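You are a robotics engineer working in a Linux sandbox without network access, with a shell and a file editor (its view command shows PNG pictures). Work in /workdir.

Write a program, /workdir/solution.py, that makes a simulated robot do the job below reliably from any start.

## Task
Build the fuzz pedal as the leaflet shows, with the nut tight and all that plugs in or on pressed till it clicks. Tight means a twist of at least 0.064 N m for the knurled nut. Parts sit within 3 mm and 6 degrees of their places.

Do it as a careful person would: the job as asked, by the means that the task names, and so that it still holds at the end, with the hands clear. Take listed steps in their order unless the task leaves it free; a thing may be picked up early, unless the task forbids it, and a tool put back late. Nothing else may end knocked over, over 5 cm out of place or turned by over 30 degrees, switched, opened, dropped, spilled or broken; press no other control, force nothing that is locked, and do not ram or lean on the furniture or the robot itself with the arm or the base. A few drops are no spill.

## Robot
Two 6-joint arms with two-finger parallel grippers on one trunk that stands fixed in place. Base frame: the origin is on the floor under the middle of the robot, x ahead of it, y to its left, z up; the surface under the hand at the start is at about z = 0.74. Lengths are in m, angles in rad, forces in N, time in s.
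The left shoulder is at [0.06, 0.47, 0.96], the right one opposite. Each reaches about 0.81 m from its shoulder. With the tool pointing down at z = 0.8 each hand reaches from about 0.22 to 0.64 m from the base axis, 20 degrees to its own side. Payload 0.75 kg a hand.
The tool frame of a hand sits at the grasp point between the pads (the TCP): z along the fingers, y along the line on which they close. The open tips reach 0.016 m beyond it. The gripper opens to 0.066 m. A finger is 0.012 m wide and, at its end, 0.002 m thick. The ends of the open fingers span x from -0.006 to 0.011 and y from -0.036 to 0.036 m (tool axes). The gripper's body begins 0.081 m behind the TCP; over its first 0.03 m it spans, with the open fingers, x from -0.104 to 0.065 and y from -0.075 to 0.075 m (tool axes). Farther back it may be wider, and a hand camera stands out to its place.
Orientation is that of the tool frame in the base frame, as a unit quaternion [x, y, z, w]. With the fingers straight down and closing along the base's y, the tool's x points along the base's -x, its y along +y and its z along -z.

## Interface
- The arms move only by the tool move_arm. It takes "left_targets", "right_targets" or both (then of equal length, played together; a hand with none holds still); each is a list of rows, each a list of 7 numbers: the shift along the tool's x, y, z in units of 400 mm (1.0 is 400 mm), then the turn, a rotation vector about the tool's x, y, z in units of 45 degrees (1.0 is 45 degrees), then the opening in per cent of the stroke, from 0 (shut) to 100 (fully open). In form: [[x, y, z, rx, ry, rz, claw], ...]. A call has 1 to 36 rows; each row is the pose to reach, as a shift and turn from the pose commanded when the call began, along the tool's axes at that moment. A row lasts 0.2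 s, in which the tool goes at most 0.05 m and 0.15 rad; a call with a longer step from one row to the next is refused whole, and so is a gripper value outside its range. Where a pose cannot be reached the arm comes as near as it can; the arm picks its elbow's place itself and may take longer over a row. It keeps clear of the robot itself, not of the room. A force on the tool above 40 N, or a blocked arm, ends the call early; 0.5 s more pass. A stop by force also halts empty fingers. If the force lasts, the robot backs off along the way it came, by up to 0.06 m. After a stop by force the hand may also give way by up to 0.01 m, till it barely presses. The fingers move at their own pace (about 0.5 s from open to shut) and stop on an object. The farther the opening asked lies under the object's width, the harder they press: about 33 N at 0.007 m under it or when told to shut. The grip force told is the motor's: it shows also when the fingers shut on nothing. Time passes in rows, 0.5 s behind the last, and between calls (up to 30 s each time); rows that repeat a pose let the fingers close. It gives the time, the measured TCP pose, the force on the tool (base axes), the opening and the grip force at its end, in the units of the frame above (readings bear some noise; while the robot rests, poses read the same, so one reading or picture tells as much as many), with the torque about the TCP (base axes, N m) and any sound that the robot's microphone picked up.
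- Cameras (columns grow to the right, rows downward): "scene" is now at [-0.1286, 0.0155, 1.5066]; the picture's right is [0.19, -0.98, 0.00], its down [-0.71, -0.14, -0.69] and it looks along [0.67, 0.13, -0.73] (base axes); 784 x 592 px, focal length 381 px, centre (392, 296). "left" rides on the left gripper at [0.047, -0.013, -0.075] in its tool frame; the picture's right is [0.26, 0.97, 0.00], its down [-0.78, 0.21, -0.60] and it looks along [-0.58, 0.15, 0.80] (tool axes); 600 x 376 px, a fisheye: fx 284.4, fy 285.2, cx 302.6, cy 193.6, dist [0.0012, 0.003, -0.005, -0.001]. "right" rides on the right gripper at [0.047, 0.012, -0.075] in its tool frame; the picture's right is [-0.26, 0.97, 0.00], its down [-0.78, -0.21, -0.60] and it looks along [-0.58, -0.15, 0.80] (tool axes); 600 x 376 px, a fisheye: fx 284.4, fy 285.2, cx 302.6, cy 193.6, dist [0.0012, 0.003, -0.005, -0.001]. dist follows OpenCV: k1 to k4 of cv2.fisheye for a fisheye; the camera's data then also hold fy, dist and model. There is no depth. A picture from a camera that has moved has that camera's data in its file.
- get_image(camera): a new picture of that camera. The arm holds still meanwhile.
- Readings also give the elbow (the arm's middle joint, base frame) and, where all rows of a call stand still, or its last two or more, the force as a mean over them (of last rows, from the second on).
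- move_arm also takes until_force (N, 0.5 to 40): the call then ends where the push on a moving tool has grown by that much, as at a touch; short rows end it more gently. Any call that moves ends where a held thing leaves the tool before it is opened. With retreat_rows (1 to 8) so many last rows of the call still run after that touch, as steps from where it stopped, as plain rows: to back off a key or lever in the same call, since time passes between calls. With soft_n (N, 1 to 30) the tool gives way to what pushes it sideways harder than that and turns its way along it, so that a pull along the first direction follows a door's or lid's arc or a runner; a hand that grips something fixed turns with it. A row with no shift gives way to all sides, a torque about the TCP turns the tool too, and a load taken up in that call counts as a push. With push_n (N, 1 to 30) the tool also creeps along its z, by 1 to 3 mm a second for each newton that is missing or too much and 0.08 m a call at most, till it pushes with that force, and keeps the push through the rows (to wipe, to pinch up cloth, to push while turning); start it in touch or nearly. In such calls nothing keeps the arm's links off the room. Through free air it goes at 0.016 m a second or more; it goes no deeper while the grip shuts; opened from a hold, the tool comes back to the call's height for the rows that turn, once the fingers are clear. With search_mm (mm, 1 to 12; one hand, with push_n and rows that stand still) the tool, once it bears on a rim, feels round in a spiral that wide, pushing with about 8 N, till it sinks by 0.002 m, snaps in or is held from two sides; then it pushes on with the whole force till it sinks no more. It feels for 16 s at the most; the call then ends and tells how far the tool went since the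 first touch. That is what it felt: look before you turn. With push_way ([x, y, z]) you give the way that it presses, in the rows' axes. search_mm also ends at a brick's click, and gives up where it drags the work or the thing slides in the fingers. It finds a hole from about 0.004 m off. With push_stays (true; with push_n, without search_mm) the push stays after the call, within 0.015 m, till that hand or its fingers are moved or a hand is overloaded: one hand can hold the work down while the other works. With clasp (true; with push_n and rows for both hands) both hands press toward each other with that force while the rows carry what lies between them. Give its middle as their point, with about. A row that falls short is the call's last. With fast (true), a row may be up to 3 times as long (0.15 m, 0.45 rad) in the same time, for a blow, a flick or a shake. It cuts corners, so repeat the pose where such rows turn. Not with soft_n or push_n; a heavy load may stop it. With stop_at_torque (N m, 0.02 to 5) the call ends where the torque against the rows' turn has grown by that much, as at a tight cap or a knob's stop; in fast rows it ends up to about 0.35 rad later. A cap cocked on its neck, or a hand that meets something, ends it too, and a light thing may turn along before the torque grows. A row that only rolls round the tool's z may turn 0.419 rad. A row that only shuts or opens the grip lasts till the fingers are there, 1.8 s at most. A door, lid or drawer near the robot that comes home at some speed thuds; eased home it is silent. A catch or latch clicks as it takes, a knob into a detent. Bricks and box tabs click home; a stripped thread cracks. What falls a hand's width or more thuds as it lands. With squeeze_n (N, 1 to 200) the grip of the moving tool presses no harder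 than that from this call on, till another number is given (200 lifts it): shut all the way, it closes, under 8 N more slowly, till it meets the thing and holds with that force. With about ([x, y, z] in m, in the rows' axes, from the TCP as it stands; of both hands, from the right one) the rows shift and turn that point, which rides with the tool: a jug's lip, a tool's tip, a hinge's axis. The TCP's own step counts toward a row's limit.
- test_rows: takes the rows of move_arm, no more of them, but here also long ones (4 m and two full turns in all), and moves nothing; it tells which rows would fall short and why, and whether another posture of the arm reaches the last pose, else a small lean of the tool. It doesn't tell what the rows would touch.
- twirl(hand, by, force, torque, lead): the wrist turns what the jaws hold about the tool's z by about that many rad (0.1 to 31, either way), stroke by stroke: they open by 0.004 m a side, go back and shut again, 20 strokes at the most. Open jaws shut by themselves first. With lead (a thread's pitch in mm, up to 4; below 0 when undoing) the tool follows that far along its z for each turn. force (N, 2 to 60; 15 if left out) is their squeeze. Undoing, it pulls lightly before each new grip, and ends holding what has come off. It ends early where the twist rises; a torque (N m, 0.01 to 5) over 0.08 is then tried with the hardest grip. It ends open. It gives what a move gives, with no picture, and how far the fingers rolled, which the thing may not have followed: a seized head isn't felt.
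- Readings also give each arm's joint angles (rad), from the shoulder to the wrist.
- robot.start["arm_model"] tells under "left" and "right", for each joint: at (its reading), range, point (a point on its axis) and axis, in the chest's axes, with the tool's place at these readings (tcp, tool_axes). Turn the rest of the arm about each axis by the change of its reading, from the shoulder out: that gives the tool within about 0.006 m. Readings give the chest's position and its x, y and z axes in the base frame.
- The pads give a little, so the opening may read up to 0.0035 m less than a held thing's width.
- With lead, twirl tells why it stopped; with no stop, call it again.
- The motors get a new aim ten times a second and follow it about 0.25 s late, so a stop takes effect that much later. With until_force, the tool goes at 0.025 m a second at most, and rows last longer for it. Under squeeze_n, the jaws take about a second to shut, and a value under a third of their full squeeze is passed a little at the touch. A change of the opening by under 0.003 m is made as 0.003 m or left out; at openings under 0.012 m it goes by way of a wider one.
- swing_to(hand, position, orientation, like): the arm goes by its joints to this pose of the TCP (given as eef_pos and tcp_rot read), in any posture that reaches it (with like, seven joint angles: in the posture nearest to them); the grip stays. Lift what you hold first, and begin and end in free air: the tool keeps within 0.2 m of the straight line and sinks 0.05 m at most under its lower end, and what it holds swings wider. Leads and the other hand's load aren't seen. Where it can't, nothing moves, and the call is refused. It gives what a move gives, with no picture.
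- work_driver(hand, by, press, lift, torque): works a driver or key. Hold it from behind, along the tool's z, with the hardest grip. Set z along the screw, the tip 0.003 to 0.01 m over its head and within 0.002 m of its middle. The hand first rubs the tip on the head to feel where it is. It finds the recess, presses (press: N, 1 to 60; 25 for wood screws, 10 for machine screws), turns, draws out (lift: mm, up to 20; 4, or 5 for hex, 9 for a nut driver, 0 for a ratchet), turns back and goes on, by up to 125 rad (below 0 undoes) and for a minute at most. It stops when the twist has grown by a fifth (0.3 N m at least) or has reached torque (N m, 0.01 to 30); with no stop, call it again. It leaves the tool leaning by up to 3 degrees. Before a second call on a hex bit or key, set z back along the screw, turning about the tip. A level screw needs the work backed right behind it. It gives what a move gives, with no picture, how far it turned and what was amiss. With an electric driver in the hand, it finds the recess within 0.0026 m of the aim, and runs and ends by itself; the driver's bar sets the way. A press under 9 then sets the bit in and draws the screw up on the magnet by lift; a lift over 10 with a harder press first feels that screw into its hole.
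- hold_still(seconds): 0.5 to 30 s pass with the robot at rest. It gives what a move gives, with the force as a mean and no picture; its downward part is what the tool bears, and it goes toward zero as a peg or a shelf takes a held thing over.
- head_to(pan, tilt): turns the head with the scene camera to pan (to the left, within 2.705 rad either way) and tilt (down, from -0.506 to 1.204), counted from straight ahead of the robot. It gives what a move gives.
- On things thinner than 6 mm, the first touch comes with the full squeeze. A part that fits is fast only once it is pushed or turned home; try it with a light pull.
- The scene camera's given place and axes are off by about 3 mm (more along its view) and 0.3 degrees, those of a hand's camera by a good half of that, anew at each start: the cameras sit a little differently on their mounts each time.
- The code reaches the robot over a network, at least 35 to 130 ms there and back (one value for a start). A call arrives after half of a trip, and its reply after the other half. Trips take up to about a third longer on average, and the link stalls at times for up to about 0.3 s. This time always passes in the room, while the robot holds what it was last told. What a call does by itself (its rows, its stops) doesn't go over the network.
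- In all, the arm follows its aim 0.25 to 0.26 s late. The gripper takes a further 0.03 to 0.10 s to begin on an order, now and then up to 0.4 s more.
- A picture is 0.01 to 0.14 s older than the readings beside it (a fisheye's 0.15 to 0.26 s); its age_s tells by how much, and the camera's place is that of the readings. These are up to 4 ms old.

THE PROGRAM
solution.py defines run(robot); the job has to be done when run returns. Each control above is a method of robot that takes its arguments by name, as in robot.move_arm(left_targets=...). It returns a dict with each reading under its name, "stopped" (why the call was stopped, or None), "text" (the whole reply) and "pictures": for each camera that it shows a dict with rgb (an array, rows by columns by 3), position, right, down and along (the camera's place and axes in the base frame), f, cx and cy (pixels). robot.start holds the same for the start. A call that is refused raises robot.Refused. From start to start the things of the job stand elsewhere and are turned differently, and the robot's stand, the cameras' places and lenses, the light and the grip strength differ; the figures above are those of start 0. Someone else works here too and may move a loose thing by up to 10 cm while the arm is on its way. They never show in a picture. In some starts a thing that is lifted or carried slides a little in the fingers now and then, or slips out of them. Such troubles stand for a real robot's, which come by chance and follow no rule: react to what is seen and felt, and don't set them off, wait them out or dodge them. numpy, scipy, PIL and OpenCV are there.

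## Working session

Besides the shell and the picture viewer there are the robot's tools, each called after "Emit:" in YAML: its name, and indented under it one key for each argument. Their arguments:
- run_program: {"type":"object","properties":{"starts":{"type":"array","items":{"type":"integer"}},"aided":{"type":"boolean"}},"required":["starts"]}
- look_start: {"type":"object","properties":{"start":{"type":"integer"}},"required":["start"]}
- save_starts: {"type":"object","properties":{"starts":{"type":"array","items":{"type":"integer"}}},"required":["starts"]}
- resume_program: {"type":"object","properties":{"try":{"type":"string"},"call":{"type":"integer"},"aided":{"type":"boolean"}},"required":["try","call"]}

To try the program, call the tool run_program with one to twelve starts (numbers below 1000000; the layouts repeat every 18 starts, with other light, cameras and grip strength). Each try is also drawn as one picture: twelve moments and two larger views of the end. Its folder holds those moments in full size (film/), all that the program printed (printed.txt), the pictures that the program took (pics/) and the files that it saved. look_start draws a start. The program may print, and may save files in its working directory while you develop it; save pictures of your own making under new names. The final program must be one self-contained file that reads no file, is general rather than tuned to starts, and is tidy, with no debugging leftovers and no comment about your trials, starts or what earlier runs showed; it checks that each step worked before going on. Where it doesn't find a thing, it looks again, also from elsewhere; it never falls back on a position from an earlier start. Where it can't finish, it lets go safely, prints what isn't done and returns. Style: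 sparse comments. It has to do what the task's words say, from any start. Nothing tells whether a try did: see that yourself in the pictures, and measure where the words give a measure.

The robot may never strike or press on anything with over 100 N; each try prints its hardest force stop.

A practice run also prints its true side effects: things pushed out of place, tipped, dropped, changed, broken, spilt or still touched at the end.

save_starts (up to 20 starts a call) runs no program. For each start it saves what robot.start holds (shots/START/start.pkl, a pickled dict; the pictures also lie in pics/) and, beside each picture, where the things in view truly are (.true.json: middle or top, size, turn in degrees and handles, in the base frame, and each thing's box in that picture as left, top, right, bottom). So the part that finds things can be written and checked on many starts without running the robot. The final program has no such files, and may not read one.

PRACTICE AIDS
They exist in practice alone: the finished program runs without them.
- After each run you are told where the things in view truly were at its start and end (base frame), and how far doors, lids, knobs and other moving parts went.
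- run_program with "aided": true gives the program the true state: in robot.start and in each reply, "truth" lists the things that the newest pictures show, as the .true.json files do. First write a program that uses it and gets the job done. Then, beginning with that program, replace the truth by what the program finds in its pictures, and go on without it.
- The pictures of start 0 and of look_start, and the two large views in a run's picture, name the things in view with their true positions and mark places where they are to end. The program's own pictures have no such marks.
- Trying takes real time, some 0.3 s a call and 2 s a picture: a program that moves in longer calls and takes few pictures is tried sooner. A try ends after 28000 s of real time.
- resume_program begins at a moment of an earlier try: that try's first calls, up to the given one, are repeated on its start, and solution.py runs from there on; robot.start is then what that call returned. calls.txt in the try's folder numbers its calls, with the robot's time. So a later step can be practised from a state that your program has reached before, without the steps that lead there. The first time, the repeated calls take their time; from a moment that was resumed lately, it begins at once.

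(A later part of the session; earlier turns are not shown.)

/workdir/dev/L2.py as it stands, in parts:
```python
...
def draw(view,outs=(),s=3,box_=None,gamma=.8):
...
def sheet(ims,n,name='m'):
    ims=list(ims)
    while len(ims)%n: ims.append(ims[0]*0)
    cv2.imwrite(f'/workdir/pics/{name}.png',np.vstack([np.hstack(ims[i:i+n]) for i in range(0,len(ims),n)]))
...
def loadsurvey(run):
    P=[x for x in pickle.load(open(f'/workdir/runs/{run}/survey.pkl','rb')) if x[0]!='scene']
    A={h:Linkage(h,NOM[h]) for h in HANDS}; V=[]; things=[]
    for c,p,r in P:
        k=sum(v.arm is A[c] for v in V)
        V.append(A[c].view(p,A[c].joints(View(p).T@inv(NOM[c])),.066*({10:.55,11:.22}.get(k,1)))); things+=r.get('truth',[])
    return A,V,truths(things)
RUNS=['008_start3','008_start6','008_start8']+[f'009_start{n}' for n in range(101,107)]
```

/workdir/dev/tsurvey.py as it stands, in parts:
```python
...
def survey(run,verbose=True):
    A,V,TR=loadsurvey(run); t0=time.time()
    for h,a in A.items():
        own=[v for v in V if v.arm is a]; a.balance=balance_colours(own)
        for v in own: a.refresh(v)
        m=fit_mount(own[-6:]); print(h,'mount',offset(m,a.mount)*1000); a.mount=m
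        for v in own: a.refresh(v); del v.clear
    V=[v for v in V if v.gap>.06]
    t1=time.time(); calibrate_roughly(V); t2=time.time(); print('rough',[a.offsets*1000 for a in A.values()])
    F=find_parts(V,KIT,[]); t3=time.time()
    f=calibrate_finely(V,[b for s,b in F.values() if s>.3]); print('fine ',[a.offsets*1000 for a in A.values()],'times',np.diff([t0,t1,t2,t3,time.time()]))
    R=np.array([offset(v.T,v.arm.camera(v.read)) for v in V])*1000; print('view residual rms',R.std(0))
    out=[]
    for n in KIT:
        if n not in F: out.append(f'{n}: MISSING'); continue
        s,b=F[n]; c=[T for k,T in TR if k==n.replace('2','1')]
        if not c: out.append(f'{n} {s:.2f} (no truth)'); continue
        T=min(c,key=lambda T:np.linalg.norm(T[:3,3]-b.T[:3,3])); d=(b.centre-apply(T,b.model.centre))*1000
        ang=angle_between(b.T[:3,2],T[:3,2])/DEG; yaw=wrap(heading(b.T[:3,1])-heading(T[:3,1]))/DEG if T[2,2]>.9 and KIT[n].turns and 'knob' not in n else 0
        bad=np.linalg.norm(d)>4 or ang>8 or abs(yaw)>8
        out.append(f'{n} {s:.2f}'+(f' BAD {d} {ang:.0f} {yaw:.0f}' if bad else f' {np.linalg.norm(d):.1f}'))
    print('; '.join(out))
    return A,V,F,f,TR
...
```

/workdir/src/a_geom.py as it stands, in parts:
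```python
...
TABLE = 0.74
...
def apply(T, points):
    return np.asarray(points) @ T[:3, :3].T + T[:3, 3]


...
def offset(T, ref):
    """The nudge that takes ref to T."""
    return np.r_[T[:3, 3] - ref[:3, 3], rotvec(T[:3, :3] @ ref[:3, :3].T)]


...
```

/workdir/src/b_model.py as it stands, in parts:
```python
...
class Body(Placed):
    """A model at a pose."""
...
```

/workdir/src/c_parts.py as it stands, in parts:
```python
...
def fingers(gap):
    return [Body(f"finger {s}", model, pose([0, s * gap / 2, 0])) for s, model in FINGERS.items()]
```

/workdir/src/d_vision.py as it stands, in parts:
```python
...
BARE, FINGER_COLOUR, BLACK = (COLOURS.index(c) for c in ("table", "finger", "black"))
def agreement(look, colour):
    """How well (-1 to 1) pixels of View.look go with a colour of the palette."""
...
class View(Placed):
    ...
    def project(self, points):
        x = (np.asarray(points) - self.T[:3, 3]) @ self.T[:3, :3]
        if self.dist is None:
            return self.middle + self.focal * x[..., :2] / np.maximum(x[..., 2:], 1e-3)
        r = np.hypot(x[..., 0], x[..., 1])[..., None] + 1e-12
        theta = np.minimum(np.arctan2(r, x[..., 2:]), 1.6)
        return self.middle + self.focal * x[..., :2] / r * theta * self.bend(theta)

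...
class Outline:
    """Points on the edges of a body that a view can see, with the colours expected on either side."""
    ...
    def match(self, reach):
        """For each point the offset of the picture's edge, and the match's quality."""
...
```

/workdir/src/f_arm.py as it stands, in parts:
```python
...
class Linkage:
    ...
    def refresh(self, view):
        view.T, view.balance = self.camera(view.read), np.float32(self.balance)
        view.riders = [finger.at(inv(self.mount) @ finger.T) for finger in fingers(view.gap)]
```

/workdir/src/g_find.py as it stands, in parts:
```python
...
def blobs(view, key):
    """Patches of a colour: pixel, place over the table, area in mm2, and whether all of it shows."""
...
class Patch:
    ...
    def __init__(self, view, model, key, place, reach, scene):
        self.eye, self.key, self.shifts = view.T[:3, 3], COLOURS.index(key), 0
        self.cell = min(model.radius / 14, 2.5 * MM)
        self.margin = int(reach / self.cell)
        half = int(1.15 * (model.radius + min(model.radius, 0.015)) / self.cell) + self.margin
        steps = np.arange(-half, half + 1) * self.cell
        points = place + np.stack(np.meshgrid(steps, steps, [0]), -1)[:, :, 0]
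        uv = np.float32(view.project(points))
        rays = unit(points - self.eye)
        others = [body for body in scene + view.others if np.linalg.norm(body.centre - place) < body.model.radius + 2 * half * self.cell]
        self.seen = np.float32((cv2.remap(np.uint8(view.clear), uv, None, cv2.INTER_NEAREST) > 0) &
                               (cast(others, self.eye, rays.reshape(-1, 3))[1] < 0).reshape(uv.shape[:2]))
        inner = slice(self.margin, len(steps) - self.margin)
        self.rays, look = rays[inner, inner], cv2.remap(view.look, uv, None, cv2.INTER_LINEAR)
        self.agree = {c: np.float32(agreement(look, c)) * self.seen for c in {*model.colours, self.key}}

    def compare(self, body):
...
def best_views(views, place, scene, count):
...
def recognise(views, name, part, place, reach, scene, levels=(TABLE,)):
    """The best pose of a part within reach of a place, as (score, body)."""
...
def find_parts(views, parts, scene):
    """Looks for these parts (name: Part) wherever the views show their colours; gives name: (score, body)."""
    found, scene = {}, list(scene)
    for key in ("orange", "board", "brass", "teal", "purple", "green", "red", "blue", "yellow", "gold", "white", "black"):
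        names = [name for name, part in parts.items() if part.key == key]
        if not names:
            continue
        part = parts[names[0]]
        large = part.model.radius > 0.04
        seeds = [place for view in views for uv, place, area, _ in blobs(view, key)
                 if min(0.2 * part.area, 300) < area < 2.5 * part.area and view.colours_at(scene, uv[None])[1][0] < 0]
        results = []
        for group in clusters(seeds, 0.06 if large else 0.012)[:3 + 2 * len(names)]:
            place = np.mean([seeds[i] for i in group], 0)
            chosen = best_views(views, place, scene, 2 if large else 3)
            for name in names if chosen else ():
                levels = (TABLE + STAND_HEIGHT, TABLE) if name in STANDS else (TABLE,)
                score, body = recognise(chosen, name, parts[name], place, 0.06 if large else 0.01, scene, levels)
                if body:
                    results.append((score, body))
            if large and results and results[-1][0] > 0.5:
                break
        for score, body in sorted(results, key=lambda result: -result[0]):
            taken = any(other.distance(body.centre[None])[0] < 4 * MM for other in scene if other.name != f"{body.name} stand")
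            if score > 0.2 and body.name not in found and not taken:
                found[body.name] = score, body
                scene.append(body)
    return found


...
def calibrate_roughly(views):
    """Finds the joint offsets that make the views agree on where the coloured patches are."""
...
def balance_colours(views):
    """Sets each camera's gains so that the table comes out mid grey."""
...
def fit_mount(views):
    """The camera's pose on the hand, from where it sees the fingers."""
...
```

View /workdir/start0/pics/000_scene.png

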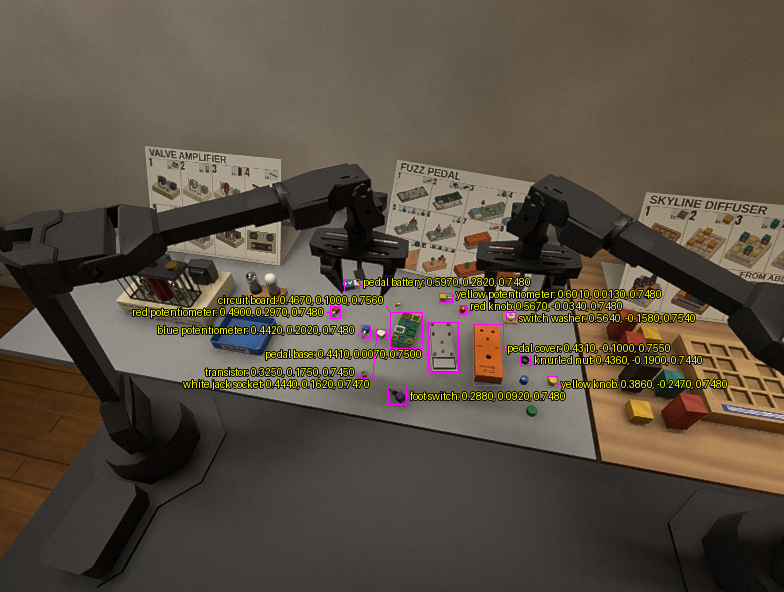

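```bash
cd /workdir; ls pics | head -50; cat shots/0/pics/000_scene.true.json | python3 -c "
import json,sys
d=json.load(sys.stdin)
print([k for k in d if k!='things'])
for t in d['things']: print({k:v for k,v in t.items() if k!='box'})
"
```

```text
m.png
['time_s']
{'name': 'pedal base', 'centre': [0.441, 0.007, 0.75], 'size': [0.06, 0.146, 0.02], 'yaw': -79.0, 'tilt': 0, 'foot_top_z': [0.74, 0.76]}
{'name': 'pedal cover', 'centre': [0.431, -0.1, 0.755], 'size': [0.06, 0.146, 0.03], 'yaw': -86.0, 'tilt': 0, 'foot_top_z': [0.74, 0.77]}
{'name': 'switch washer', 'centre': [0.564, -0.158, 0.754], 'size': [0.022, 0.021, 0.002], 'yaw': -86.0, 'tilt': 0, 'foot_top_z': [0.753, 0.755]}
{'name': 'circuit board', 'centre': [0.467, 0.1, 0.756], 'size': [0.052, 0.105, 0.006], 'yaw': -98.0, 'tilt': 0, 'foot_top_z': [0.753, 0.759]}
{'name': 'pedal battery', 'centre': [0.597, 0.282, 0.748], 'size': [0.048, 0.026, 0.017], 'yaw': -66.0, 'tilt': 0, 'foot_top_z': [0.74, 0.757]}
{'name': 'transistor', 'centre': [0.553, 0.138, 0.745], 'size': [0.01, 0.01, 0.014], 'yaw': -74.0, 'tilt': 93, 'foot_top_z': [0.74, 0.75]}
{'name': 'transistor', 'centre': [0.325, 0.175, 0.745], 'size': [0.01, 0.01, 0.014], 'yaw': 33.0, 'tilt': 93, 'foot_top_z': [0.74, 0.75]}
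{'name': 'white jack socket', 'centre': [0.444, 0.162, 0.747], 'size': [0.021, 0.015, 0.015], 'yaw': -116.0, 'tilt': 0, 'foot_top_z': [0.74, 0.755]}
{'name': 'black jack socket', 'centre': [0.609, 0.182, 0.747], 'size': [0.021, 0.015, 0.015], 'yaw': -76.0, 'tilt': 0, 'foot_top_z': [0.74, 0.755]}
{'name': 'red potentiometer', 'centre': [0.49, 0.297, 0.748], 'size': [0.016, 0.016, 0.034], 'yaw': 168.0, 'tilt': 90, 'foot_top_z': [0.74, 0.756]}
{'name': 'yellow potentiometer', 'centre': [0.601, 0.013, 0.748], 'size': [0.016, 0.016, 0.034], 'yaw': -77.0, 'tilt': 90, 'foot_top_z': [0.74, 0.756]}
{'name': 'blue potentiometer', 'centre': [0.442, 0.202, 0.748], 'size': [0.016, 0.016, 0.034], 'yaw': 172.0, 'tilt': 90, 'foot_top_z': [0.74, 0.756]}
{'name': 'foot switch', 'centre': [0.288, 0.092, 0.748], 'size': [0.017, 0.017, 0.041], 'yaw': 58.0, 'tilt': 98, 'foot_top_z': [0.736, 0.759]}
{'name': 'knurled nut', 'centre': [0.436, -0.19, 0.744], 'size': [0.021, 0.02, 0.008], 'yaw': -104.0, 'tilt': 0, 'foot_top_z': [0.74, 0.748]}
{'name': 'red knob', 'centre': [0.567, -0.034, 0.748], 'size': [0.019, 0.019, 0.016], 'yaw': 116.0, 'tilt': 0, 'foot_top_z': [0.74, 0.756]}
{'name': 'yellow knob', 'centre': [0.386, -0.247, 0.748], 'size': [0.019, 0.019, 0.016], 'yaw': 43.0, 'tilt': 0, 'foot_top_z': [0.74, 0.756]}
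```

```bash
cd /workdir; export OMP_NUM_THREADS=1; cat > dev/t1.py <<'EOF'
exec(open('/workdir/dev/L2.py').read())
run=sys.argv[1]
A,V,TR=loadsurvey(run)
for h,a in A.items():
    own=[v for v in V if v.arm is a]; a.balance=balance_colours(own)
    for v in own: a.refresh(v)
V=[v for v in V if v.gap>.06]
calibrate_roughly(V)
T=[T for k,T in TR if k=='board'][0]
b=Body('board',KIT['board'].model,T)
ims=[]
for v in best_views(V,b.centre,[],4):
    o=Outline(v,b,[]); o.match(3)
    ims.append(draw(v,[o],3,(v.project(b.centre),450,450)))
    print([(int(a),w) for uv,p,a,w in blobs(v,'board')])
sheet(ims,2)
print(recognise(best_views(V,b.centre,[],2),'board',KIT['board'],b.centre,.06,[],(TABLE+STAND_HEIGHT,)))
EOF
python3 dev/t1.py 009_start101
```

```text
[(12, True), (81, True), (135, True), (267, True), (311, True), (184, True), (380, True), (151, True), (55, True), (142, True), (78, True)]
[(44, True), (15, True), (185, True), (16, True), (172, True), (332, True), (8, True), (60, False), (135, False), (42, True), (149, True), (94, False)]
[(36, True), (1126, True), (6, True), (118, True), (243, True), (127, True), (160, True), (191, False), (49, True), (46, True), (77, False), (21, False)]
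[(129, False), (35, True), (175, False), (874, False), (150, True), (178, True), (95, True), (72, True), (74, True)]
(0.0, None)
```

View /workdir/pics/m.png

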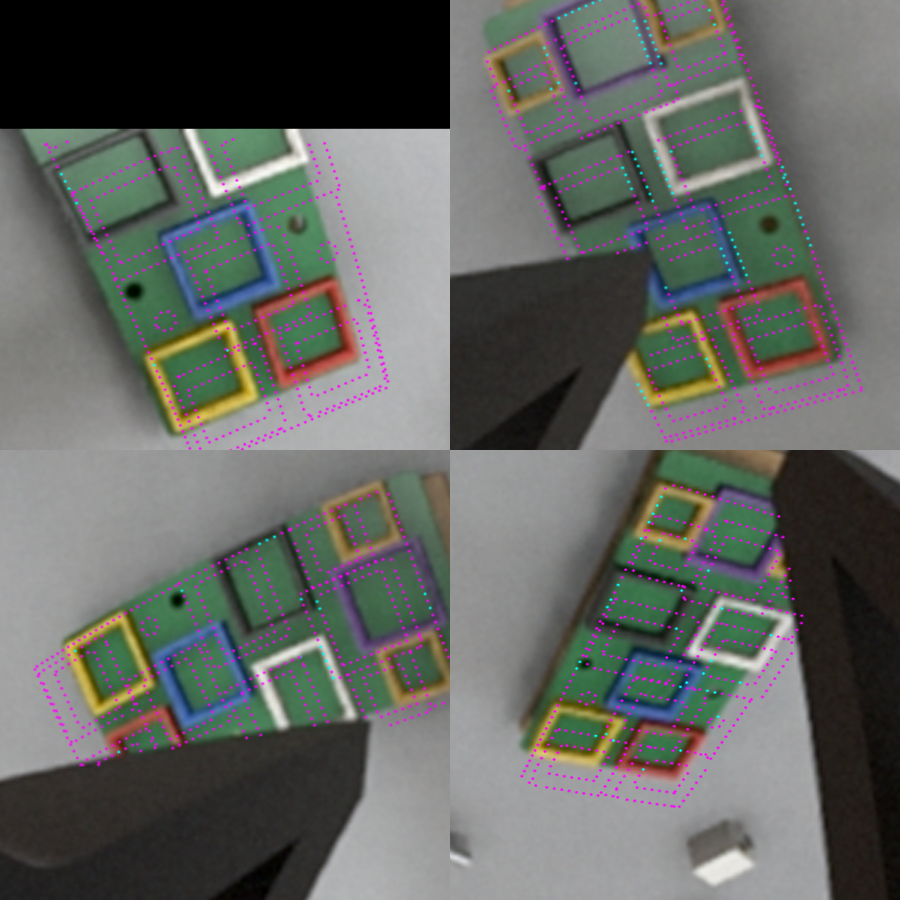

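```bash
cd /workdir; export OMP_NUM_THREADS=1; cat > dev/t2.py <<'EOF'
exec(open('/workdir/dev/L2.py').read())
ims=[]
for run in RUNS[3:]:
  A,V,TR=loadsurvey(run)
  for h,a in A.items():
    own=[v for v in V if v.arm is a]; a.balance=balance_colours(own)
    for v in own: a.refresh(v)
    m=fit_mount(own[-6:]); m1=fit_mount(own[:4]); m2=fit_mount(own[-2:])
    print(run,h,offset(m,a.mount)*1000,offset(m1,a.mount)*1000,offset(m2,a.mount)*1000, own[0].focal,own[0].middle)
    if run==RUNS[3] :
      for v in own[-3:]:
        eye=copy.copy(v); eye.T=m; eye.riders=[]; pair=fingers(v.gap); O=[]
        for f in pair:
            o=Outline(eye,f,pair); o.inner[:]=BLACK; o.match(1.5); O.append(o)
        ims.append(draw(eye,O,2,(eye.project([0,0,0]),600,400),gamma=.6))
sheet(ims,3)
EOF
python3 dev/t2.py
```

```text
009_start101 left [-0.28  1.78  0.5   1.27  0.32 -1.1 ] [-0.34  1.48  0.93 -0.55 -0.2  -3.24] [ 0.2   1.94 -1.09  2.78  0.63  1.24] [284.4 285.2] [302.1 193.1]
009_start101 right [-1.15 -0.65  3.04  1.25  1.84  2.53] [-1.21 -0.53  3.45  1.76  1.54  3.59] [-0.93 -0.62  1.77  0.16  3.28  2.8 ] [284.4 285.2] [302.1 193.1]
009_start102 left [-0.5  -0.78 -0.22 -3.5   0.78 -1.07] [-0.58 -0.8   0.06 -3.54  1.06 -1.49] [-0.07 -0.67 -1.76 -1.64  1.26  0.67] [284.4 285.2] [302.1 193.1]
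009_start102 right [-0.98  1.45 -0.04 -0.13  0.84  1.69] [-1.    1.47  0.24 -0.06  0.43  1.93] [-0.53  1.17 -1.54 -2.7   1.16 -1.73] [284.4 285.2] [302.1 193.1]
009_start103 left [-0.45  0.65 -1.95 -3.46  4.29 -1.76] [-0.49  0.55 -1.53 -4.06  3.77 -2.68] [ 0.07  1.   -3.47 -0.13  3.83  1.59] [284.4 285.2] [302.1 193.1]
009_start103 right [ 0.42  0.59 -0.66  2.9  -1.45  1.55] [ 0.39  0.67 -0.31  3.54 -1.86  2.19] [ 0.87  0.34 -2.29 -0.37 -0.77 -1.07] [284.4 285.2] [302.1 193.1]
009_start104 left [-0.34  1.14 -0.26 -1.74  2.52 -0.59] [-0.39  1.03  0.06 -2.42  2.4  -1.33] [ 0.1   1.19 -1.76 -0.61  2.59  0.66] [284.4 285.2] [302.1 193.1]
009_start104 right [-0.29 -1.79 -0.85  0.38  1.17 -2.66] [-0.32 -1.58 -0.5   1.82  0.54 -1.33] [-0.02 -1.78 -2.07 -0.98  1.75 -2.38] [284.4 285.2] [302.1 193.1]
009_start105 left [ 0.7  -0.36  0.37 -0.34 -1.62 -1.08] [ 0.64 -0.47  0.68 -1.25 -1.84 -1.73] [ 1.04 -0.39 -1.16  1.   -0.19 -0.97] [284.4 285.2] [302.1 193.1]
009_start105 right [-0.41 -0.81  1.83 -2.02 -0.01  0.01] [-0.45 -0.67  2.16 -1.13 -0.37  1.03] [-0.02 -0.94  0.25 -3.62  1.15 -2.01] [284.4 285.2] [302.1 193.1]
009_start106 left [ 1.53 -0.26 -0.64 -2.17 -0.13  0.41] [ 1.46 -0.27 -0.31 -2.2  -0.05  0.1 ] [ 1.92 -0.38 -2.09 -1.94  0.34  0.37] [284.4 285.2] [302.1 193.1]
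009_start106 right [ 0.06  1.03 -1.36 -1.34 -2.    0.06] [-0.03  1.18 -1.03 -0.44 -1.8   1.18] [ 0.4   1.1  -2.78 -2.15 -1.29 -0.  ] [284.4 285.2] [302.1 193.1]
```

View /workdir/pics/m.png

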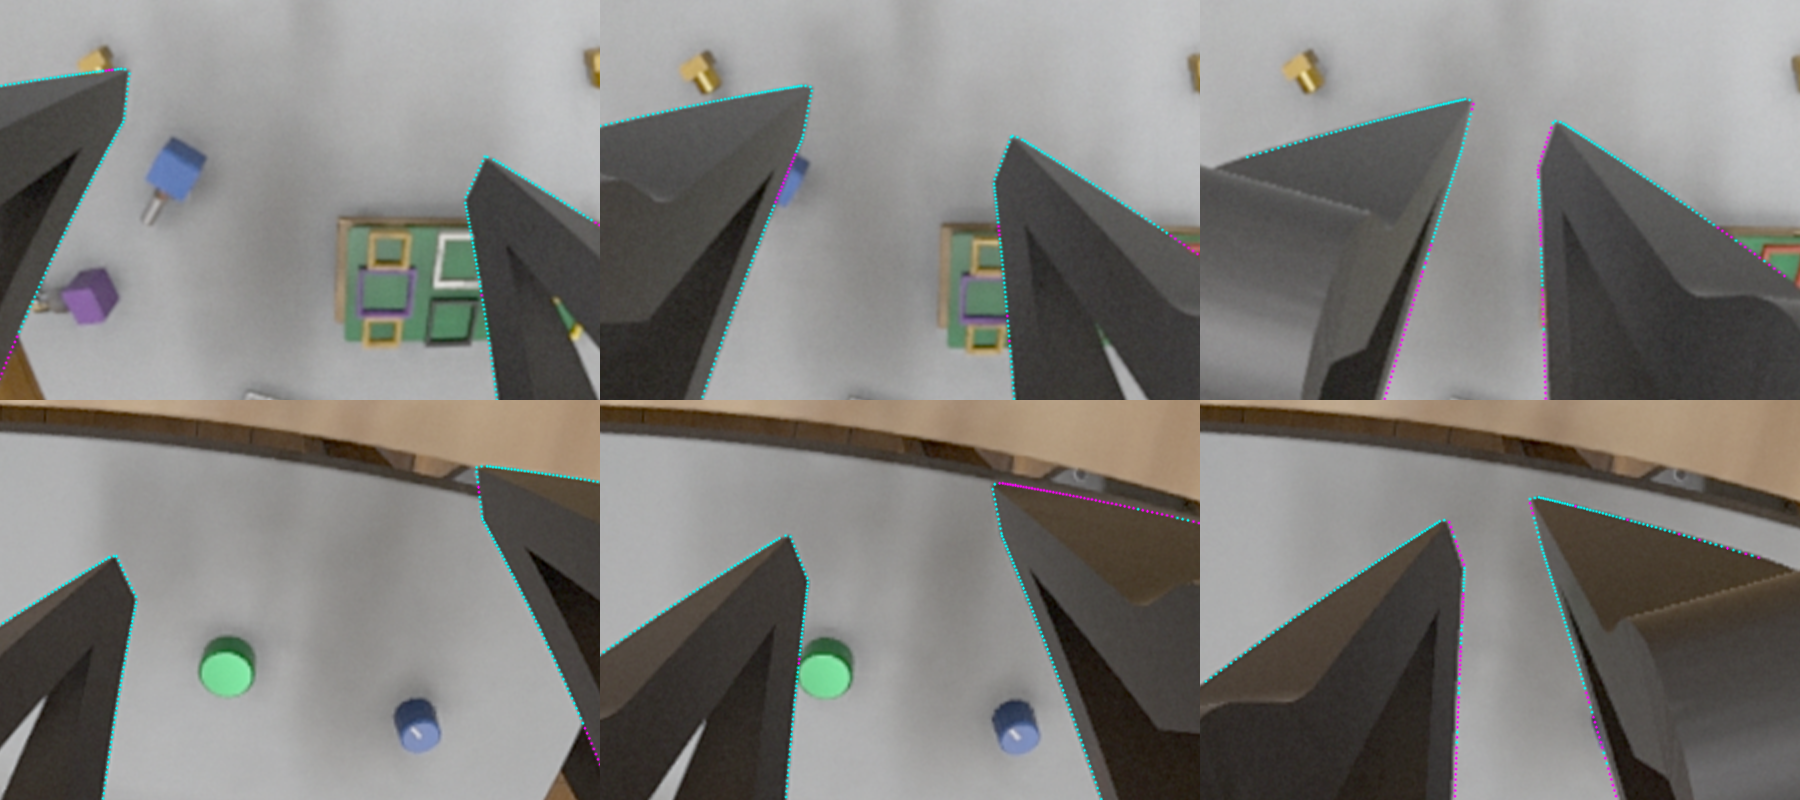

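```bash
cd /workdir; export OMP_NUM_THREADS=1; python3 - <<'EOF'
import re
s=open('src/g_find.py').read()
s=s.replace('''        self.agree = {c: np.float32(agreement(look, c)) * self.seen for c in {*model.colours, self.key}}
''','''        slack = np.ones((3, 3) if model.radius > 0.04 else (1, 1), np.uint8)
        self.agree = {c: cv2.dilate(np.float32(agreement(look, c)), slack) * self.seen for c in {*model.colours, self.key}}
''')
s=s.replace('''            if large and results and results[-1][0] > 0.5:
                break
''','')
open('src/g_find.py','w').write(s)
s=open('dev/tsurvey.py').read()
s=s.replace("m=fit_mount(own[-6:]); print(h,'mount',offset(m,a.mount)*1000); a.mount=m","a.mount=fit_mount([v for v in own if v.gap>.06][:6])")
s=s.replace("    out=[]\n","""    D=[]
    for n,(s,b) in F.items():
        c=[T for k,T in TR if k==n.replace('2','1')]
        if c: T=min(c,key=lambda T:np.linalg.norm(T[:3,3]-b.T[:3,3])); D.append((b.centre-apply(T,b.model.centre))*1000)
    common=np.median(D,0); print('common',common)
    out=[]
""").replace("d=(b.centre-apply(T,b.model.centre))*1000\n        ang","d=(b.centre-apply(T,b.model.centre))*1000-common\n        ang")
open('dev/tsurvey.py','w').write(s)
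EOF
python3 -m cProfile -s cumtime dev/tsurvey.py 009_start101 | head -60
```

```text
009_start101
rough [array([  2.79,  10.67,  -9.03, -20.22,  36.62,  30.76]), array([ 24.29,  11.6 , -18.29, -55.09,  48.52, -32.24])]
fine  [array([  7.65,   5.93, -14.97, -28.12,  52.93,  40.45]), array([ 20.62,   5.32, -10.08, -49.19,  43.76, -31.62])] times [ 0.67  1.71 47.93  1.74]
view residual rms [0.5  0.31 0.46 2.96 1.89 1.98]
common [-5.23  0.95 -0.4 ]
base 0.57 2.3; battery 0.54 BAD [-0.04  0.79  0.41] 180 180; board 0.57 0.6; switch 0.49 1.4; cover 0.69 0.7; washer 0.37 1.0; nut 0.67 1.5; cap 0.68 1.7; transistor 1 0.65 0.6; transistor 2 0.58 0.7; white jack 0.50 1.7; black jack 0.71 2.3; blue pot 0.63 0.9; blue knob 0.74 1.1; yellow pot 0.63 1.5; yellow knob 0.76 0.1; red pot 0.66 1.5; red knob 0.84 0.7
         7769112 function calls (7752984 primitive calls) in 52.502 seconds

   Ordered by: cumulative time

   ncalls  tottime  percall  cumtime  percall filename:lineno(function)
    402/1    0.003    0.000   52.503   52.503 {built-in method builtins.exec}
        1    0.002    0.002   52.503   52.503 tsurvey.py:1(<module>)
        1    0.002    0.002   52.082   52.082 tsurvey.py:2(survey)
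        1    0.010    0.010   47.931   47.931 g_find.py:130(find_parts)
       83    0.193    0.002   46.414    0.559 g_find.py:102(recognise)
    13617    1.076    0.000   39.663    0.003 g_find.py:57(compare)
    56407   26.600    0.000   26.600    0.000 {matchTemplate}
    27518    0.085    0.000   14.413    0.001 {built-in method builtins.sum}
    42790    0.075    0.000   14.231    0.000 g_find.py:66(<genexpr>)
    22348    6.476    0.000   12.638    0.001 b_model.py:78(cast)
      131    0.002    0.000    5.830    0.045 e_fit.py:72(solve)
      130    0.002    0.000    4.132    0.032 g_find.py:90(fit_resting)
   268980    3.845    0.000    3.845    0.000 {method 'reduce' of 'numpy.ufunc' objects}
      524    0.021    0.000    3.819    0.007 e_fit.py:22(trace)
     4605    0.468    0.000    2.844    0.001 b_model.py:124(cast)
     1215    0.009    0.000    2.698    0.002 e_fit.py:66(step)
     2268    0.335    0.000    2.610    0.001 d_vision.py:119(__init__)
    31251    0.019    0.000    2.227    0.000 einsumfunc.py:1057(einsum)
    31251    2.209    0.000    2.209    0.000 {built-in method numpy._core._multiarray_umath.c_einsum}
     1215    0.172    0.000    2.171    0.002 e_fit.py:53(normal_equations)
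      380    0.096    0.000    2.107    0.006 g_find.py:9(blobs)
      871    0.135    0.000    1.943    0.002 g_find.py:40(__init__)
     3690    0.052    0.000    1.873    0.001 d_vision.py:106(colours_at)
        1    0.001    0.001    1.745    1.745 g_find.py:207(calibrate_finely)
        1    0.002    0.002    1.714    1.714 g_find.py:189(calibrate_roughly)
     2048    0.090    0.000    1.577    0.001 d_vision.py:176(match)
    30460    0.023    0.000    1.565    0.000 {method 'max' of 'numpy.ndarray' objects}
    30460    0.011    0.000    1.542    0.000 _methods.py:41(_amax)
    27941    0.017    0.000    1.528    0.000 {method 'min' of 'numpy.ndarray' objects}
    27941    0.008    0.000    1.511    0.000 _methods.py:45(_amin)
     2048    0.229    0.000    1.458    0.001 d_vision.py:158(responses)
     2060    0.712    0.000    1.441    0.001 d_vision.py:14(agreement)
      130    0.004    0.000    1.407    0.011 g_find.py:83(likeness)
   144372    0.082    0.000    1.302    0.000 fromnumeric.py:51(_wrapfunc)
     6046    0.111    0.000    1.253    0.000 e_fit.py:32(edge_rows)
       25    0.010    0.000    1.064    0.043 g_find.py:174(normal_equations)
    97997    0.039    0.000    0.897    0.000 fromnumeric.py:2018(nonzero)
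       57    0.002    0.000    0.894    0.016 __init__.py:1(<module>)
    25327    0.667    0.000    0.881    0.000 d_vision.py:49(project)
     2048    0.117    0.000    0.840    0.000 d_vision.py:74(sample)
    97997    0.788    0.000    0.788    0.000 {method 'nonzero' of 'numpy.ndarray' objects}
    64/44    0.001    0.000    0.654    0.015 functools.py:1009(__get__)
     3863    0.041    0.000    0.650    0.000 e_fit.py:42(prior_rows)
     1180    0.646    0.001    0.646    0.001 a_geom.py:78(wrap)
     7383    0.028    0.000    0.615    0.000 a_geom.py:65(offset)
    13938    0.166    0.000    0.549    0.000 numeric.py:1556(cross)
     7383    0.138    0.000    0.503    0.000 a_geom.py:30(rotvec)
     6046    0.082    0.000    0.495    0.000 d_vision.py:190(slopes)
        2    0.003    0.001    0.453    0.227 g_find.py:228(fit_mount)
```

```bash
cd /workdir; cat dev/e4.py | tail -40; head -c 7000 runs/006_start0/printed.txt
```

```text
def setq(x,h,q,hold=0,**k):
    p0,R0=x.cmd[h]; p,R=fk(h,q); x.cmd[h]=(p,R)
    row=[*map(float,R0.T@(p-p0)/.4),*map(float,logR(R0.T@R)/(np.pi/4)),x.grip[h]]
    return x.call('move_arm',**{h+'_targets':[row]*(1+hold)},**k)
def run(robot):
    x=X(robot); h='left'
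    q0=ik(h,np.array([.40,.10,.815]),DOWN)
    goto(x,h,q0)
    for j in range(6):
        a=[14,26,20,10,10,14][j]
        for v in list(np.linspace(0,a,7))+list(np.linspace(a,-a,15))[1:]+list(np.linspace(-a,a,15))[1:]+[0]:
            q=q0.copy(); q[j]+=v/1000
            setq(x,h,q); c=x.pic(h); c['j']=j; c['q']=q
    h='right'; p=np.array([.30,-.08,.80]); quat=Rot.from_matrix(DOWN).as_quat()
    for k in range(2):
        o=x.call('swing_to',hand=h,position=list(p),orientation=list(quat)); x.cmd[h]=(p,DOWN); x.rep(h,'swing')
        print(o['text'] if k==0 else o['time_s'])
    x.move(h,p,DOWN,grip=0,hold=3); x.rep(h,'shut')
    for z in (.78,.765,.76,.755,.75,.745,.74,.735,.73,.725,.72,.73,.74,.75,.76,.77,.78):
        o=x.move(h,[.30,-.08,z],DOWN,hold=1); x.rep(h,z); print('      ',o['right_moment'])
        if o['stopped']: break
    o=x.move(h,[.30,-.08,.73],DOWN,v=0.005,until_force=6); x.rep(h,'until'); print([l for l in o['text'].split('\n') if not l.startswith(('left_','right_','chest','head'))])
    x.cmd[h]=x.pose(h); x.move(h,x.cmd[h][0]+[0,0,.04],x.cmd[h][1]); x.rep(h,'up')
    x.move(h,x.cmd[h][0]-[0,0,.035],x.cmd[h][1]); x.rep(h,'down')
    o=x.move(h,*x.cmd[h],hold=15,push_n=20); x.rep(h,'push');print([l for l in o['text'].split('\n') if not l.startswith(('left_','right_','chest','head'))])
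    o=x.call('hold_still',seconds=1); x.rep(h,'after')
    x.cmd[h]=x.pose(h); x.move(h,x.cmd[h][0]+[0,0,.04],x.cmd[h][1]); x.rep(h,'up')
    x.save()
swing right p [ 0.3018 -0.0826  0.7968] err mm [ 1.8 -2.6 -3.2] rot [-0.34  0.34  0.  ] F [0.5, -0.2, -0.1] gap 0.066 q [1.012, 0.595, 0.0, 1.614, 0.003, 0.941, 1.009] None
time_s: 177.7
left_eef_pos: [0.4005, 0.0992, 0.8131]
left_tcp_rot: [-0.002, 1.0, 0.001, -0.001]
left_ft_force: [0.1, -0.9, -0.5]
left_moment: [-0.02, 0.02, -0.05]
left_finger_gap: 0.066
left_grip_force: 0.1
left_joint angles: [0.827, 0.696, 0.0, 1.358, 0.0, 1.091, 0.831]
left_elbow: [0.221, 0.2948, 1.1521]
right_eef_pos: [0.3018, -0.0826, 0.7968]
right_tcp_rot: [0.0, 1.0, -0.003, -0.003]
right_ft_force: [0.5, -0.2, -0.1]
right_moment: [-0.02, 0.04, 0.04]
right_finger_gap: 0.066
right_grip_force: 0.1
right_joint angles: [1.012, 0.595, 0.0, 1.614, 0.003, 0.941, 1.009]
right_elbow: [0.175, -0.2861, 1.1749]
chest position: [0.0, -0.0, 0.9601]
chest axes: [[1.0, 0.0, 0.0], [0.0, 1.0, 0.0], [0.0, 0.0, 1.0]]
head pan, tilt: [0.195, 0.817]
swing right p [ 0.3018 -0.0826  0.7965] err mm [ 1.8 -2.6 -3.5] rot [-0.34  0.34  0.  ] F [0.0, 0.8, -0.1] gap 0.066 q [1.012, 0.595, 0.0, 1.614, 0.003, 0.941, 1.009] None
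178.5
shut right p [ 0.3013 -0.0835  0.7951] err mm [ 1.3 -3.5 -4.9] rot [-0.46  0.34 -0.34] F [1.0, 0.2, 1.6] gap 0.0 q [1.012, 0.595, 0.0, 1.62, 0.002, 0.935, 1.016] None
0.78 right p [ 0.3007 -0.0831  0.777 ] err mm [ 0.7 -3.1 -3. ] rot [-0.23  0.11 -0.34] F [0.9, 0.7, 1.4] gap 0.0 q [1.014, 0.63, 0.0, 1.628, 0.002, 0.887, 1.018] None
       [0.0, 0.02, 0.08]
0.765 right p [ 0.3006 -0.0833  0.7617] err mm [ 0.6 -3.3 -3.3] rot [-0.23  0.11 -0.34] F [0.5, 1.2, 0.4] gap 0.0 q [1.014, 0.661, 0.0, 1.632, 0.002, 0.853, 1.019] None
       [-0.02, 0.0, 0.06]
0.76 right p [ 0.2998 -0.0844  0.7562] err mm [-0.2 -4.4 -3.8] rot [-0.46  0.34 -0.34] F [-0.2, -1.4, 1.7] gap 0.0 q [1.014, 0.675, 0.0, 1.632, 0.002, 0.846, 1.019] None
       [-0.04, 0.03, 0.03]
0.755 right p [ 0.2999 -0.0843  0.756 ] err mm [-0.1 -4.3  1. ] rot [-0.46  0.34 -0.34] F [-2.6, -4.6, 11.2] gap 0.0 q [1.014, 0.675, 0.0, 1.632, 0.0, 0.845, 1.019] None
       [-0.09, 0.04, -0.01]
0.75 right p [ 0.3    -0.0843  0.756 ] err mm [ 0.  -4.3  6. ] rot [-0.46  0.34 -0.34] F [-4.3, -8.4, 20.9] gap 0.0 q [1.014, 0.675, 0.0, 1.632, 0.0, 0.845, 1.019] None
       [-0.21, 0.22, 0.04]
0.745 right p [ 0.3001 -0.0843  0.7559] err mm [ 0.1 -4.3 10.9] rot [-0.46  0.23 -0.34] F [-5.3, -10.7, 28.5] gap 0.0 q [1.014, 0.675, 0.0, 1.632, 0.0, 0.843, 1.019] None
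       [-0.32, 0.3, 0.03]
0.74 right p [ 0.3002 -0.0843  0.7559] err mm [ 0.2 -4.3 15.9] rot [-0.46  0.23 -0.34] F [-9.2, -14.0, 36.1] gap 0.0 q [1.014, 0.675, 0.0, 1.632, 0.0, 0.843, 1.019] None
       [-0.36, 0.41, 0.04]
0.735 right p [ 0.2999 -0.0849  0.7561] err mm [-0.1 -4.9 21.1] rot [-0.69  0.23 -0.11] F [-1.3, -4.1, 9.1] gap 0.0 q [1.016, 0.675, 0.0, 1.632, -0.005, 0.846, 1.019] stopped in row 1 (right hand): the force on the tool passed its limit at 46 N (the readings are from after the stop); the commanded pose is now the measured one
       [-0.06, 0.03, 0.05]
until right p [ 0.2997 -0.0852  0.7559] err mm [-0.3 -5.2 25.9] rot [-0.69  0.23 -0.11] F [-1.1, -1.0, 3.2] gap 0.0 q [1.016, 0.675, 0.0, 1.632, -0.005, 0.848, 1.019] stopped in row 2 (right hand): the force on the tool changed by as much as was asked; the commanded pose now lies on the row's line, as far along as the tool got
['time_s: 188.9', "right joints allow a turn about the tool's z of: [1.92, -4.014]", 'stops so far: 1, the hardest at 46 N', "stopped in row 2 (right hand): the force on the tool changed by as much as was asked; the commanded pose now lies on the row's line, as far along as the tool got"]
up right p [ 0.2982 -0.0879  0.7883] err mm [-1.5 -2.7 -7.6] rot [-0.69  0.23  0.  ] F [0.8, 1.1, -2.6] gap 0.0 q [1.016, 0.604, 0.0, 1.632, -0.005, 0.93, 1.019] None
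down right p [ 0.3005 -0.084   0.766 ] err mm [0.8 1.2 5.1] rot [ 0.34 -0.34  0.  ] F [-1.8, -1.9, 1.4] gap 0.0 q [1.016, 0.653, 0.0, 1.632, -0.005, 0.862, 1.019] None
push right p [ 0.301  -0.0835  0.7558] err mm [ 1.3  1.7 -5.1] rot [ 0.34 -0.34  0.12] F [-6.9, -12.5, 22.1] gap 0.0 q [1.016, 0.675, 0.0, 1.632, -0.005, 0.84, 1.019] None
['time_s: 194.3', "right joints allow a turn about the tool's z of: [1.92, -4.014]", 'stops so far: 1, the hardest at 46 N']
after right p [ 0.301  -0.0835  0.7558] err mm [ 1.3  1.7 -5.1] rot [ 0.34 -0.34  0.12] F [-5.9, -12.0, 21.8] gap 0.0 q [1.016, 0.675, 0.0, 1.632, -0.005, 0.84, 1.019] None
up right p [ 0.298  -0.0877  0.7728] err mm [ -3.   -4.2 -23. ] rot [-1.26  0.69 -0.12] F [0.0, 0.9, -2.9] gap 0.0 q [1.016, 0.639, 0.0, 1.632, -0.005, 0.902, 1.019] None
```

```bash
cd /workdir; cat dev/e5.py | tail -30; head -c 6000 runs/007_start0/printed.txt; cat dev/ident.py
```

```text
def setq(x,h,qs,**k):
    p0,R0=x.cmd[h]; rows=[]
    for q in qs:
        p,R=fk(h,q); rows.append([*map(float,R0.T@(p-p0)/.4),*map(float,logR(R0.T@R)/(np.pi/4)),x.grip[h]])
    x.cmd[h]=(p,R)
    return x.call('move_arm',**{h+'_targets':rows},**k)
def run(robot):
    x=X(robot); h='left'
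    p0=np.array([.35,.03,.815]); q0=ik(h,p0,DOWN)
    goto(x,h,q0)
    o=robot.test_rows(left_targets=[[0,0,0,0,0,0,100]]); print(o.keys())
    for i in range(12): x.call('hold_still',seconds=0.5)
    for i in range(20): setq(x,h,[q0])
    for i in range(10): setq(x,h,[q0]*4)
    for j in (4,3):
        for v in list(range(0,30))+list(range(30,0,-1)):
            q=q0.copy(); q[j]+=v/1000; setq(x,h,[q])
    for v in list(range(0,30))+list(range(30,0,-1)):
        setq(x,h,[ik(h,p0-[0,0,v/1000],DOWN)])
    for i in range(12):
        setq(x,h,[ik(h,p0+[0,0,v/1000],DOWN) for v in (10,20,20)])
        setq(x,h,[ik(h,p0+[0,0,v/1000],DOWN) for v in (15,10,5,0)])
        setq(x,h,[ik(h,p0+[0,0,v/1000],DOWN) for v in (-1,-2,-3,-4,-5)])
        x.call('hold_still',seconds=1)
    x.save()
dict_keys(['stopped', 'text', 'every row is in reach', 'pictures'])
exec(open('/workdir/solution.py').read())
np.set_printoptions(precision=1,suppress=True,linewidth=200)
class R: start=pickle.load(open('/workdir/shots/0/start.pkl','rb'))
ALL=[]
for st in(3,6,8):
    rec=pickle.load(open(f'/workdir/runs/008_start{st}/ident.pkl','rb'))
    for h in HANDS:
        a=Arm(R,h); r=[x for x in rec if x[0]==h]
        print(st,h)
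        for i in range(0,len(r),4):
            q,sg=r[i][1:3]; e=np.array([x[4] for x in r[i:i+4]])*1000
            J=np.array([offset(a.forward(q+d*1e-6),a.forward(q))/1e-6 for d in np.eye(6)]).T
            tau=np.array([J.T@np.r_[x[5],x[6]] for x in r[i:i+4]])
            ALL.append((st,h,q,sg,e,tau))
            if st==3: print('  q',q,'sag',(e[1]+e[3])/2,'band slow',-sg*(e[1]-e[3])/2,'fast',-sg*(e[0]-e[2])/2,'tau',-sg*(tau[1]-tau[3])/2*10)
        S=[x for x in ALL if x[0]==st and x[1]==h]
        print('   mean sag',np.mean([(x[4][1]+x[4][3])/2 for x in S],0),'band',np.mean([-x[3]*(x[4][1]-x[4][3])/2 for x in S],0),'+-',np.std([-x[3]*(x[4][1]-x[4][3])/2 for x in S],0),'tau x100',np.mean([-x[3]*(x[5][1]-x[5][3])/2*100 for x in S],0))
```

```bash
cd /workdir; ls runs/007_start0; cat dev/xlib.py | head -60; python3 - <<'EOF'
import pickle,numpy as np
L=pickle.load(open('/workdir/runs/007_start0/log.pkl','rb'))
print(type(L),len(L)); print(L[5] if isinstance(L,list) else L.keys())
EOF
```

```text
calls.txt
film
film.png
log.pkl
pics
printed.txt
solution.py
import numpy as np, cv2, pickle, time
from scipy.spatial.transform import Rotation as Rot
def rv(v): return Rot.from_rotvec(v).as_matrix()
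def logR(R): return Rot.from_matrix(R).as_rotvec()
def unit(v): v=np.asarray(v,float); return v/np.linalg.norm(v)
DOWN=np.diag([-1.,1,-1])
def Rz(a): return rv([0,0,a])
def Ry(a): return rv([0,a,0])
def Rx(a): return rv([a,0,0])
D=np.pi/180
class X:
    def __init__(s,robot):
        s.r=robot; s.last=robot.start; s.log=[]; s.n=0
        s.grip={h:100. for h in('left','right')}
        s.cmd={h:s.pose(h) for h in('left','right')}
    def pose(s,h):
        return np.array(s.last[h+'_eef_pos'],float),Rot.from_quat(s.last[h+'_tcp_rot']).as_matrix()
    def call(s,name,**k):
        out=getattr(s.r,name)(**k)
        s.last={**s.last,**out}
        s.log.append((name,k,{a:b for a,b in out.items() if a!='pictures'},{h:s.cmd[h] for h in s.cmd}))
        return out
    def move(s,h,p,R,grip=None,v=0.04,w=0.13,hold=0,**k):
        if grip is not None: s.grip[h]=grip
        out=None
        while True:
            p0,R0=s.cmd[h]
            d=R0.T@(np.asarray(p)-p0); r=logR(R0.T@R)
            n=max(1,int(np.ceil(max(np.linalg.norm(d)/v,np.linalg.norm(r)/w))))
            m=min(n,30)
            rows=[[*(d*i/n/0.4),*(r*i/n/(np.pi/4)),s.grip[h]] for i in range(1,m+1)]
            rows+=[rows[-1]]*hold
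            s.cmd[h]=(p0+R0@d*m/n,R0@rv(r*m/n))
            out=s.call('move_arm',**{h+'_targets':[[float(a) for a in x] for x in rows]},**k)
            if m==n or out['stopped']: return out
    def pic(s,c):
        out=s.call('get_image',camera=c)
        p=out['pictures'][c]
        s.log.append(('pic',c,p,{a:b for a,b in s.last.items() if a!='pictures'}))
        return p
    def save(s,name='log.pkl'): pickle.dump(s.log,open(name,'wb'))
    def rep(s,h,tag=''):
        p,R=s.pose(h); c,C=s.cmd[h]
        print(tag,h,'p',p.round(4),'err mm',((p-c)*1000).round(1),'rot',(logR(R@C.T)/D).round(2),'F',s.last[h+'_ft_force'],'gap',s.last[h+'_finger_gap'],'q',s.last[h+'_joint angles'],s.last['stopped'])
SIDE={'left':-1.,'right':1.}
TL=np.array([[0,0,1.],[0,1,0],[-1,0,0]])
QLO=np.array([-3.054,-1.815,0.035,-3.054,-1.8326,-3.054]); QHI=np.array([3.054,1.2217,3.1067,3.054,2.199,3.054])
L1=np.hypot(.06,.3); A1=np.arctan2(.06,.3)
def shoulder(h): return np.array([0.06,-0.47*SIDE[h],0.96])
def fk(h,q):
    s=SIDE[h]; R=Rz(s*q[0])@Ry(q[1]); p=shoulder(h)+R@[.06,0,.3]
    R=R@Ry(q[2]-np.pi/2); p=p+R@[.3,0,0]
    R=R@Rx(s*q[3])@Ry(q[4])@Rx(s*q[5])
    return p+R@[.1997,0,0],R@TL
def ik(h,p,R,ref=None):
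    s=SIDE[h]; w=p-R[:,2]*.1997-shoulder(h); r=np.hypot(w[0],w[1]); d=np.linalg.norm(w)
    if d>L1+.3-1e-5: return None
    hd=np.arctan2(w[1],w[0])
    q1=np.arctan2(r,w[2])-np.arccos((L1**2+d*d-.09)/(2*L1*d))-A1
    q2=np.arccos((d*d-L1**2-.09)/(2*L1*.3))+A1
<class 'list'> 271
('hold_still', {'seconds': 0.5}, {'stopped': None, 'text': 'time_s: 7.5\nleft_eef_pos: [0.3509, 0.0326, 0.8147]\nleft_tcp_rot: [-0.001, 1.0, 0.004, -0.002]\nleft_ft_force: [-3.1, 4.0, 0.2]\nleft_mean force: [-2.28, 3.63, 0.6]\nleft_moment: [0.01, 0.0, -0.05]\nleft_finger_gap: 0.066\nleft_grip_force: 0.0\nleft_joint angles: [0.984, 0.771, 0.0, 1.208, -0.002, 1.171, 0.986]\nleft_elbow: [0.199, 0.2599, 1.1338]\nright_eef_pos: [0.3384, -0.0994, 1.0341]\nright_tcp_rot: [-0.003, 1.0, -0.009, -0.008]\nright_ft_force: [-1.8, -0.7, -1.4]\nright_mean force: [-0.45, -0.13, -0.2]\nright_moment: [-0.01, -0.05, -0.01]\nright_finger_gap: 0.066\nright_grip_force: 0.1\nright_joint angles: [0.925, 0.387, 0.0, 1.121, 0.002, 1.656, 0.92]\nright_elbow: [0.161, -0.3349, 1.2151]\nchest position: [0.0, -0.0, 0.9601]\nchest axes: [[1.0, 0.0, 0.0], [0.0, 1.0, 0.0], [0.0, 0.0, 1.0]]\nhead pan, tilt: [0.195, 0.817]', 'time_s': 7.5, 'left_eef_pos': [0.3509, 0.0326, 0.8147], 'left_tcp_rot': [-0.001, 1.0, 0.004, -0.002], 'left_ft_force': [-3.1, 4.0, 0.2], 'left_mean force': [-2.28, 3.63, 0.6], 'left_moment': [0.01, 0.0, -0.05], 'left_finger_gap': 0.066, 'left_grip_force': 0.0, 'left_joint angles': [0.984, 0.771, 0.0, 1.208, -0.002, 1.171, 0.986], 'left_elbow': [0.199, 0.2599, 1.1338], 'right_eef_pos': [0.3384, -0.0994, 1.0341], 'right_tcp_rot': [-0.003, 1.0, -0.009, -0.008], 'right_ft_force': [-1.8, -0.7, -1.4], 'right_mean force': [-0.45, -0.13, -0.2], 'right_moment': [-0.01, -0.05, -0.01], 'right_finger_gap': 0.066, 'right_grip_force':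 0.1, 'right_joint angles': [0.925, 0.387, 0.0, 1.121, 0.002, 1.656, 0.92], 'right_elbow': [0.161, -0.3349, 1.2151], 'chest position': [0.0, -0.0, 0.9601], 'chest axes': [[1.0, 0.0, 0.0], [0.0, 1.0, 0.0], [0.0, 0.0, 1.0]], 'head pan, tilt': [0.195, 0.817]}, {'left': (array([0.35 , 0.03 , 0.815]), array([[-1.00000000e+00,  1.55708050e-17, -1.87116948e-17],
       [-7.66678615e-17,  1.00000000e+00,  6.32745765e-17],
       [ 3.58435029e-17,  5.43832458e-17, -1.00000000e+00]])), 'right': (array([ 0.3383, -0.0993,  1.034 ]), array([[-0.99988402, -0.00612515, -0.01394406],
       [-0.00587318,  0.99982003, -0.01803949],
       [ 0.01405205, -0.0179555 , -0.99974004]]))})
```

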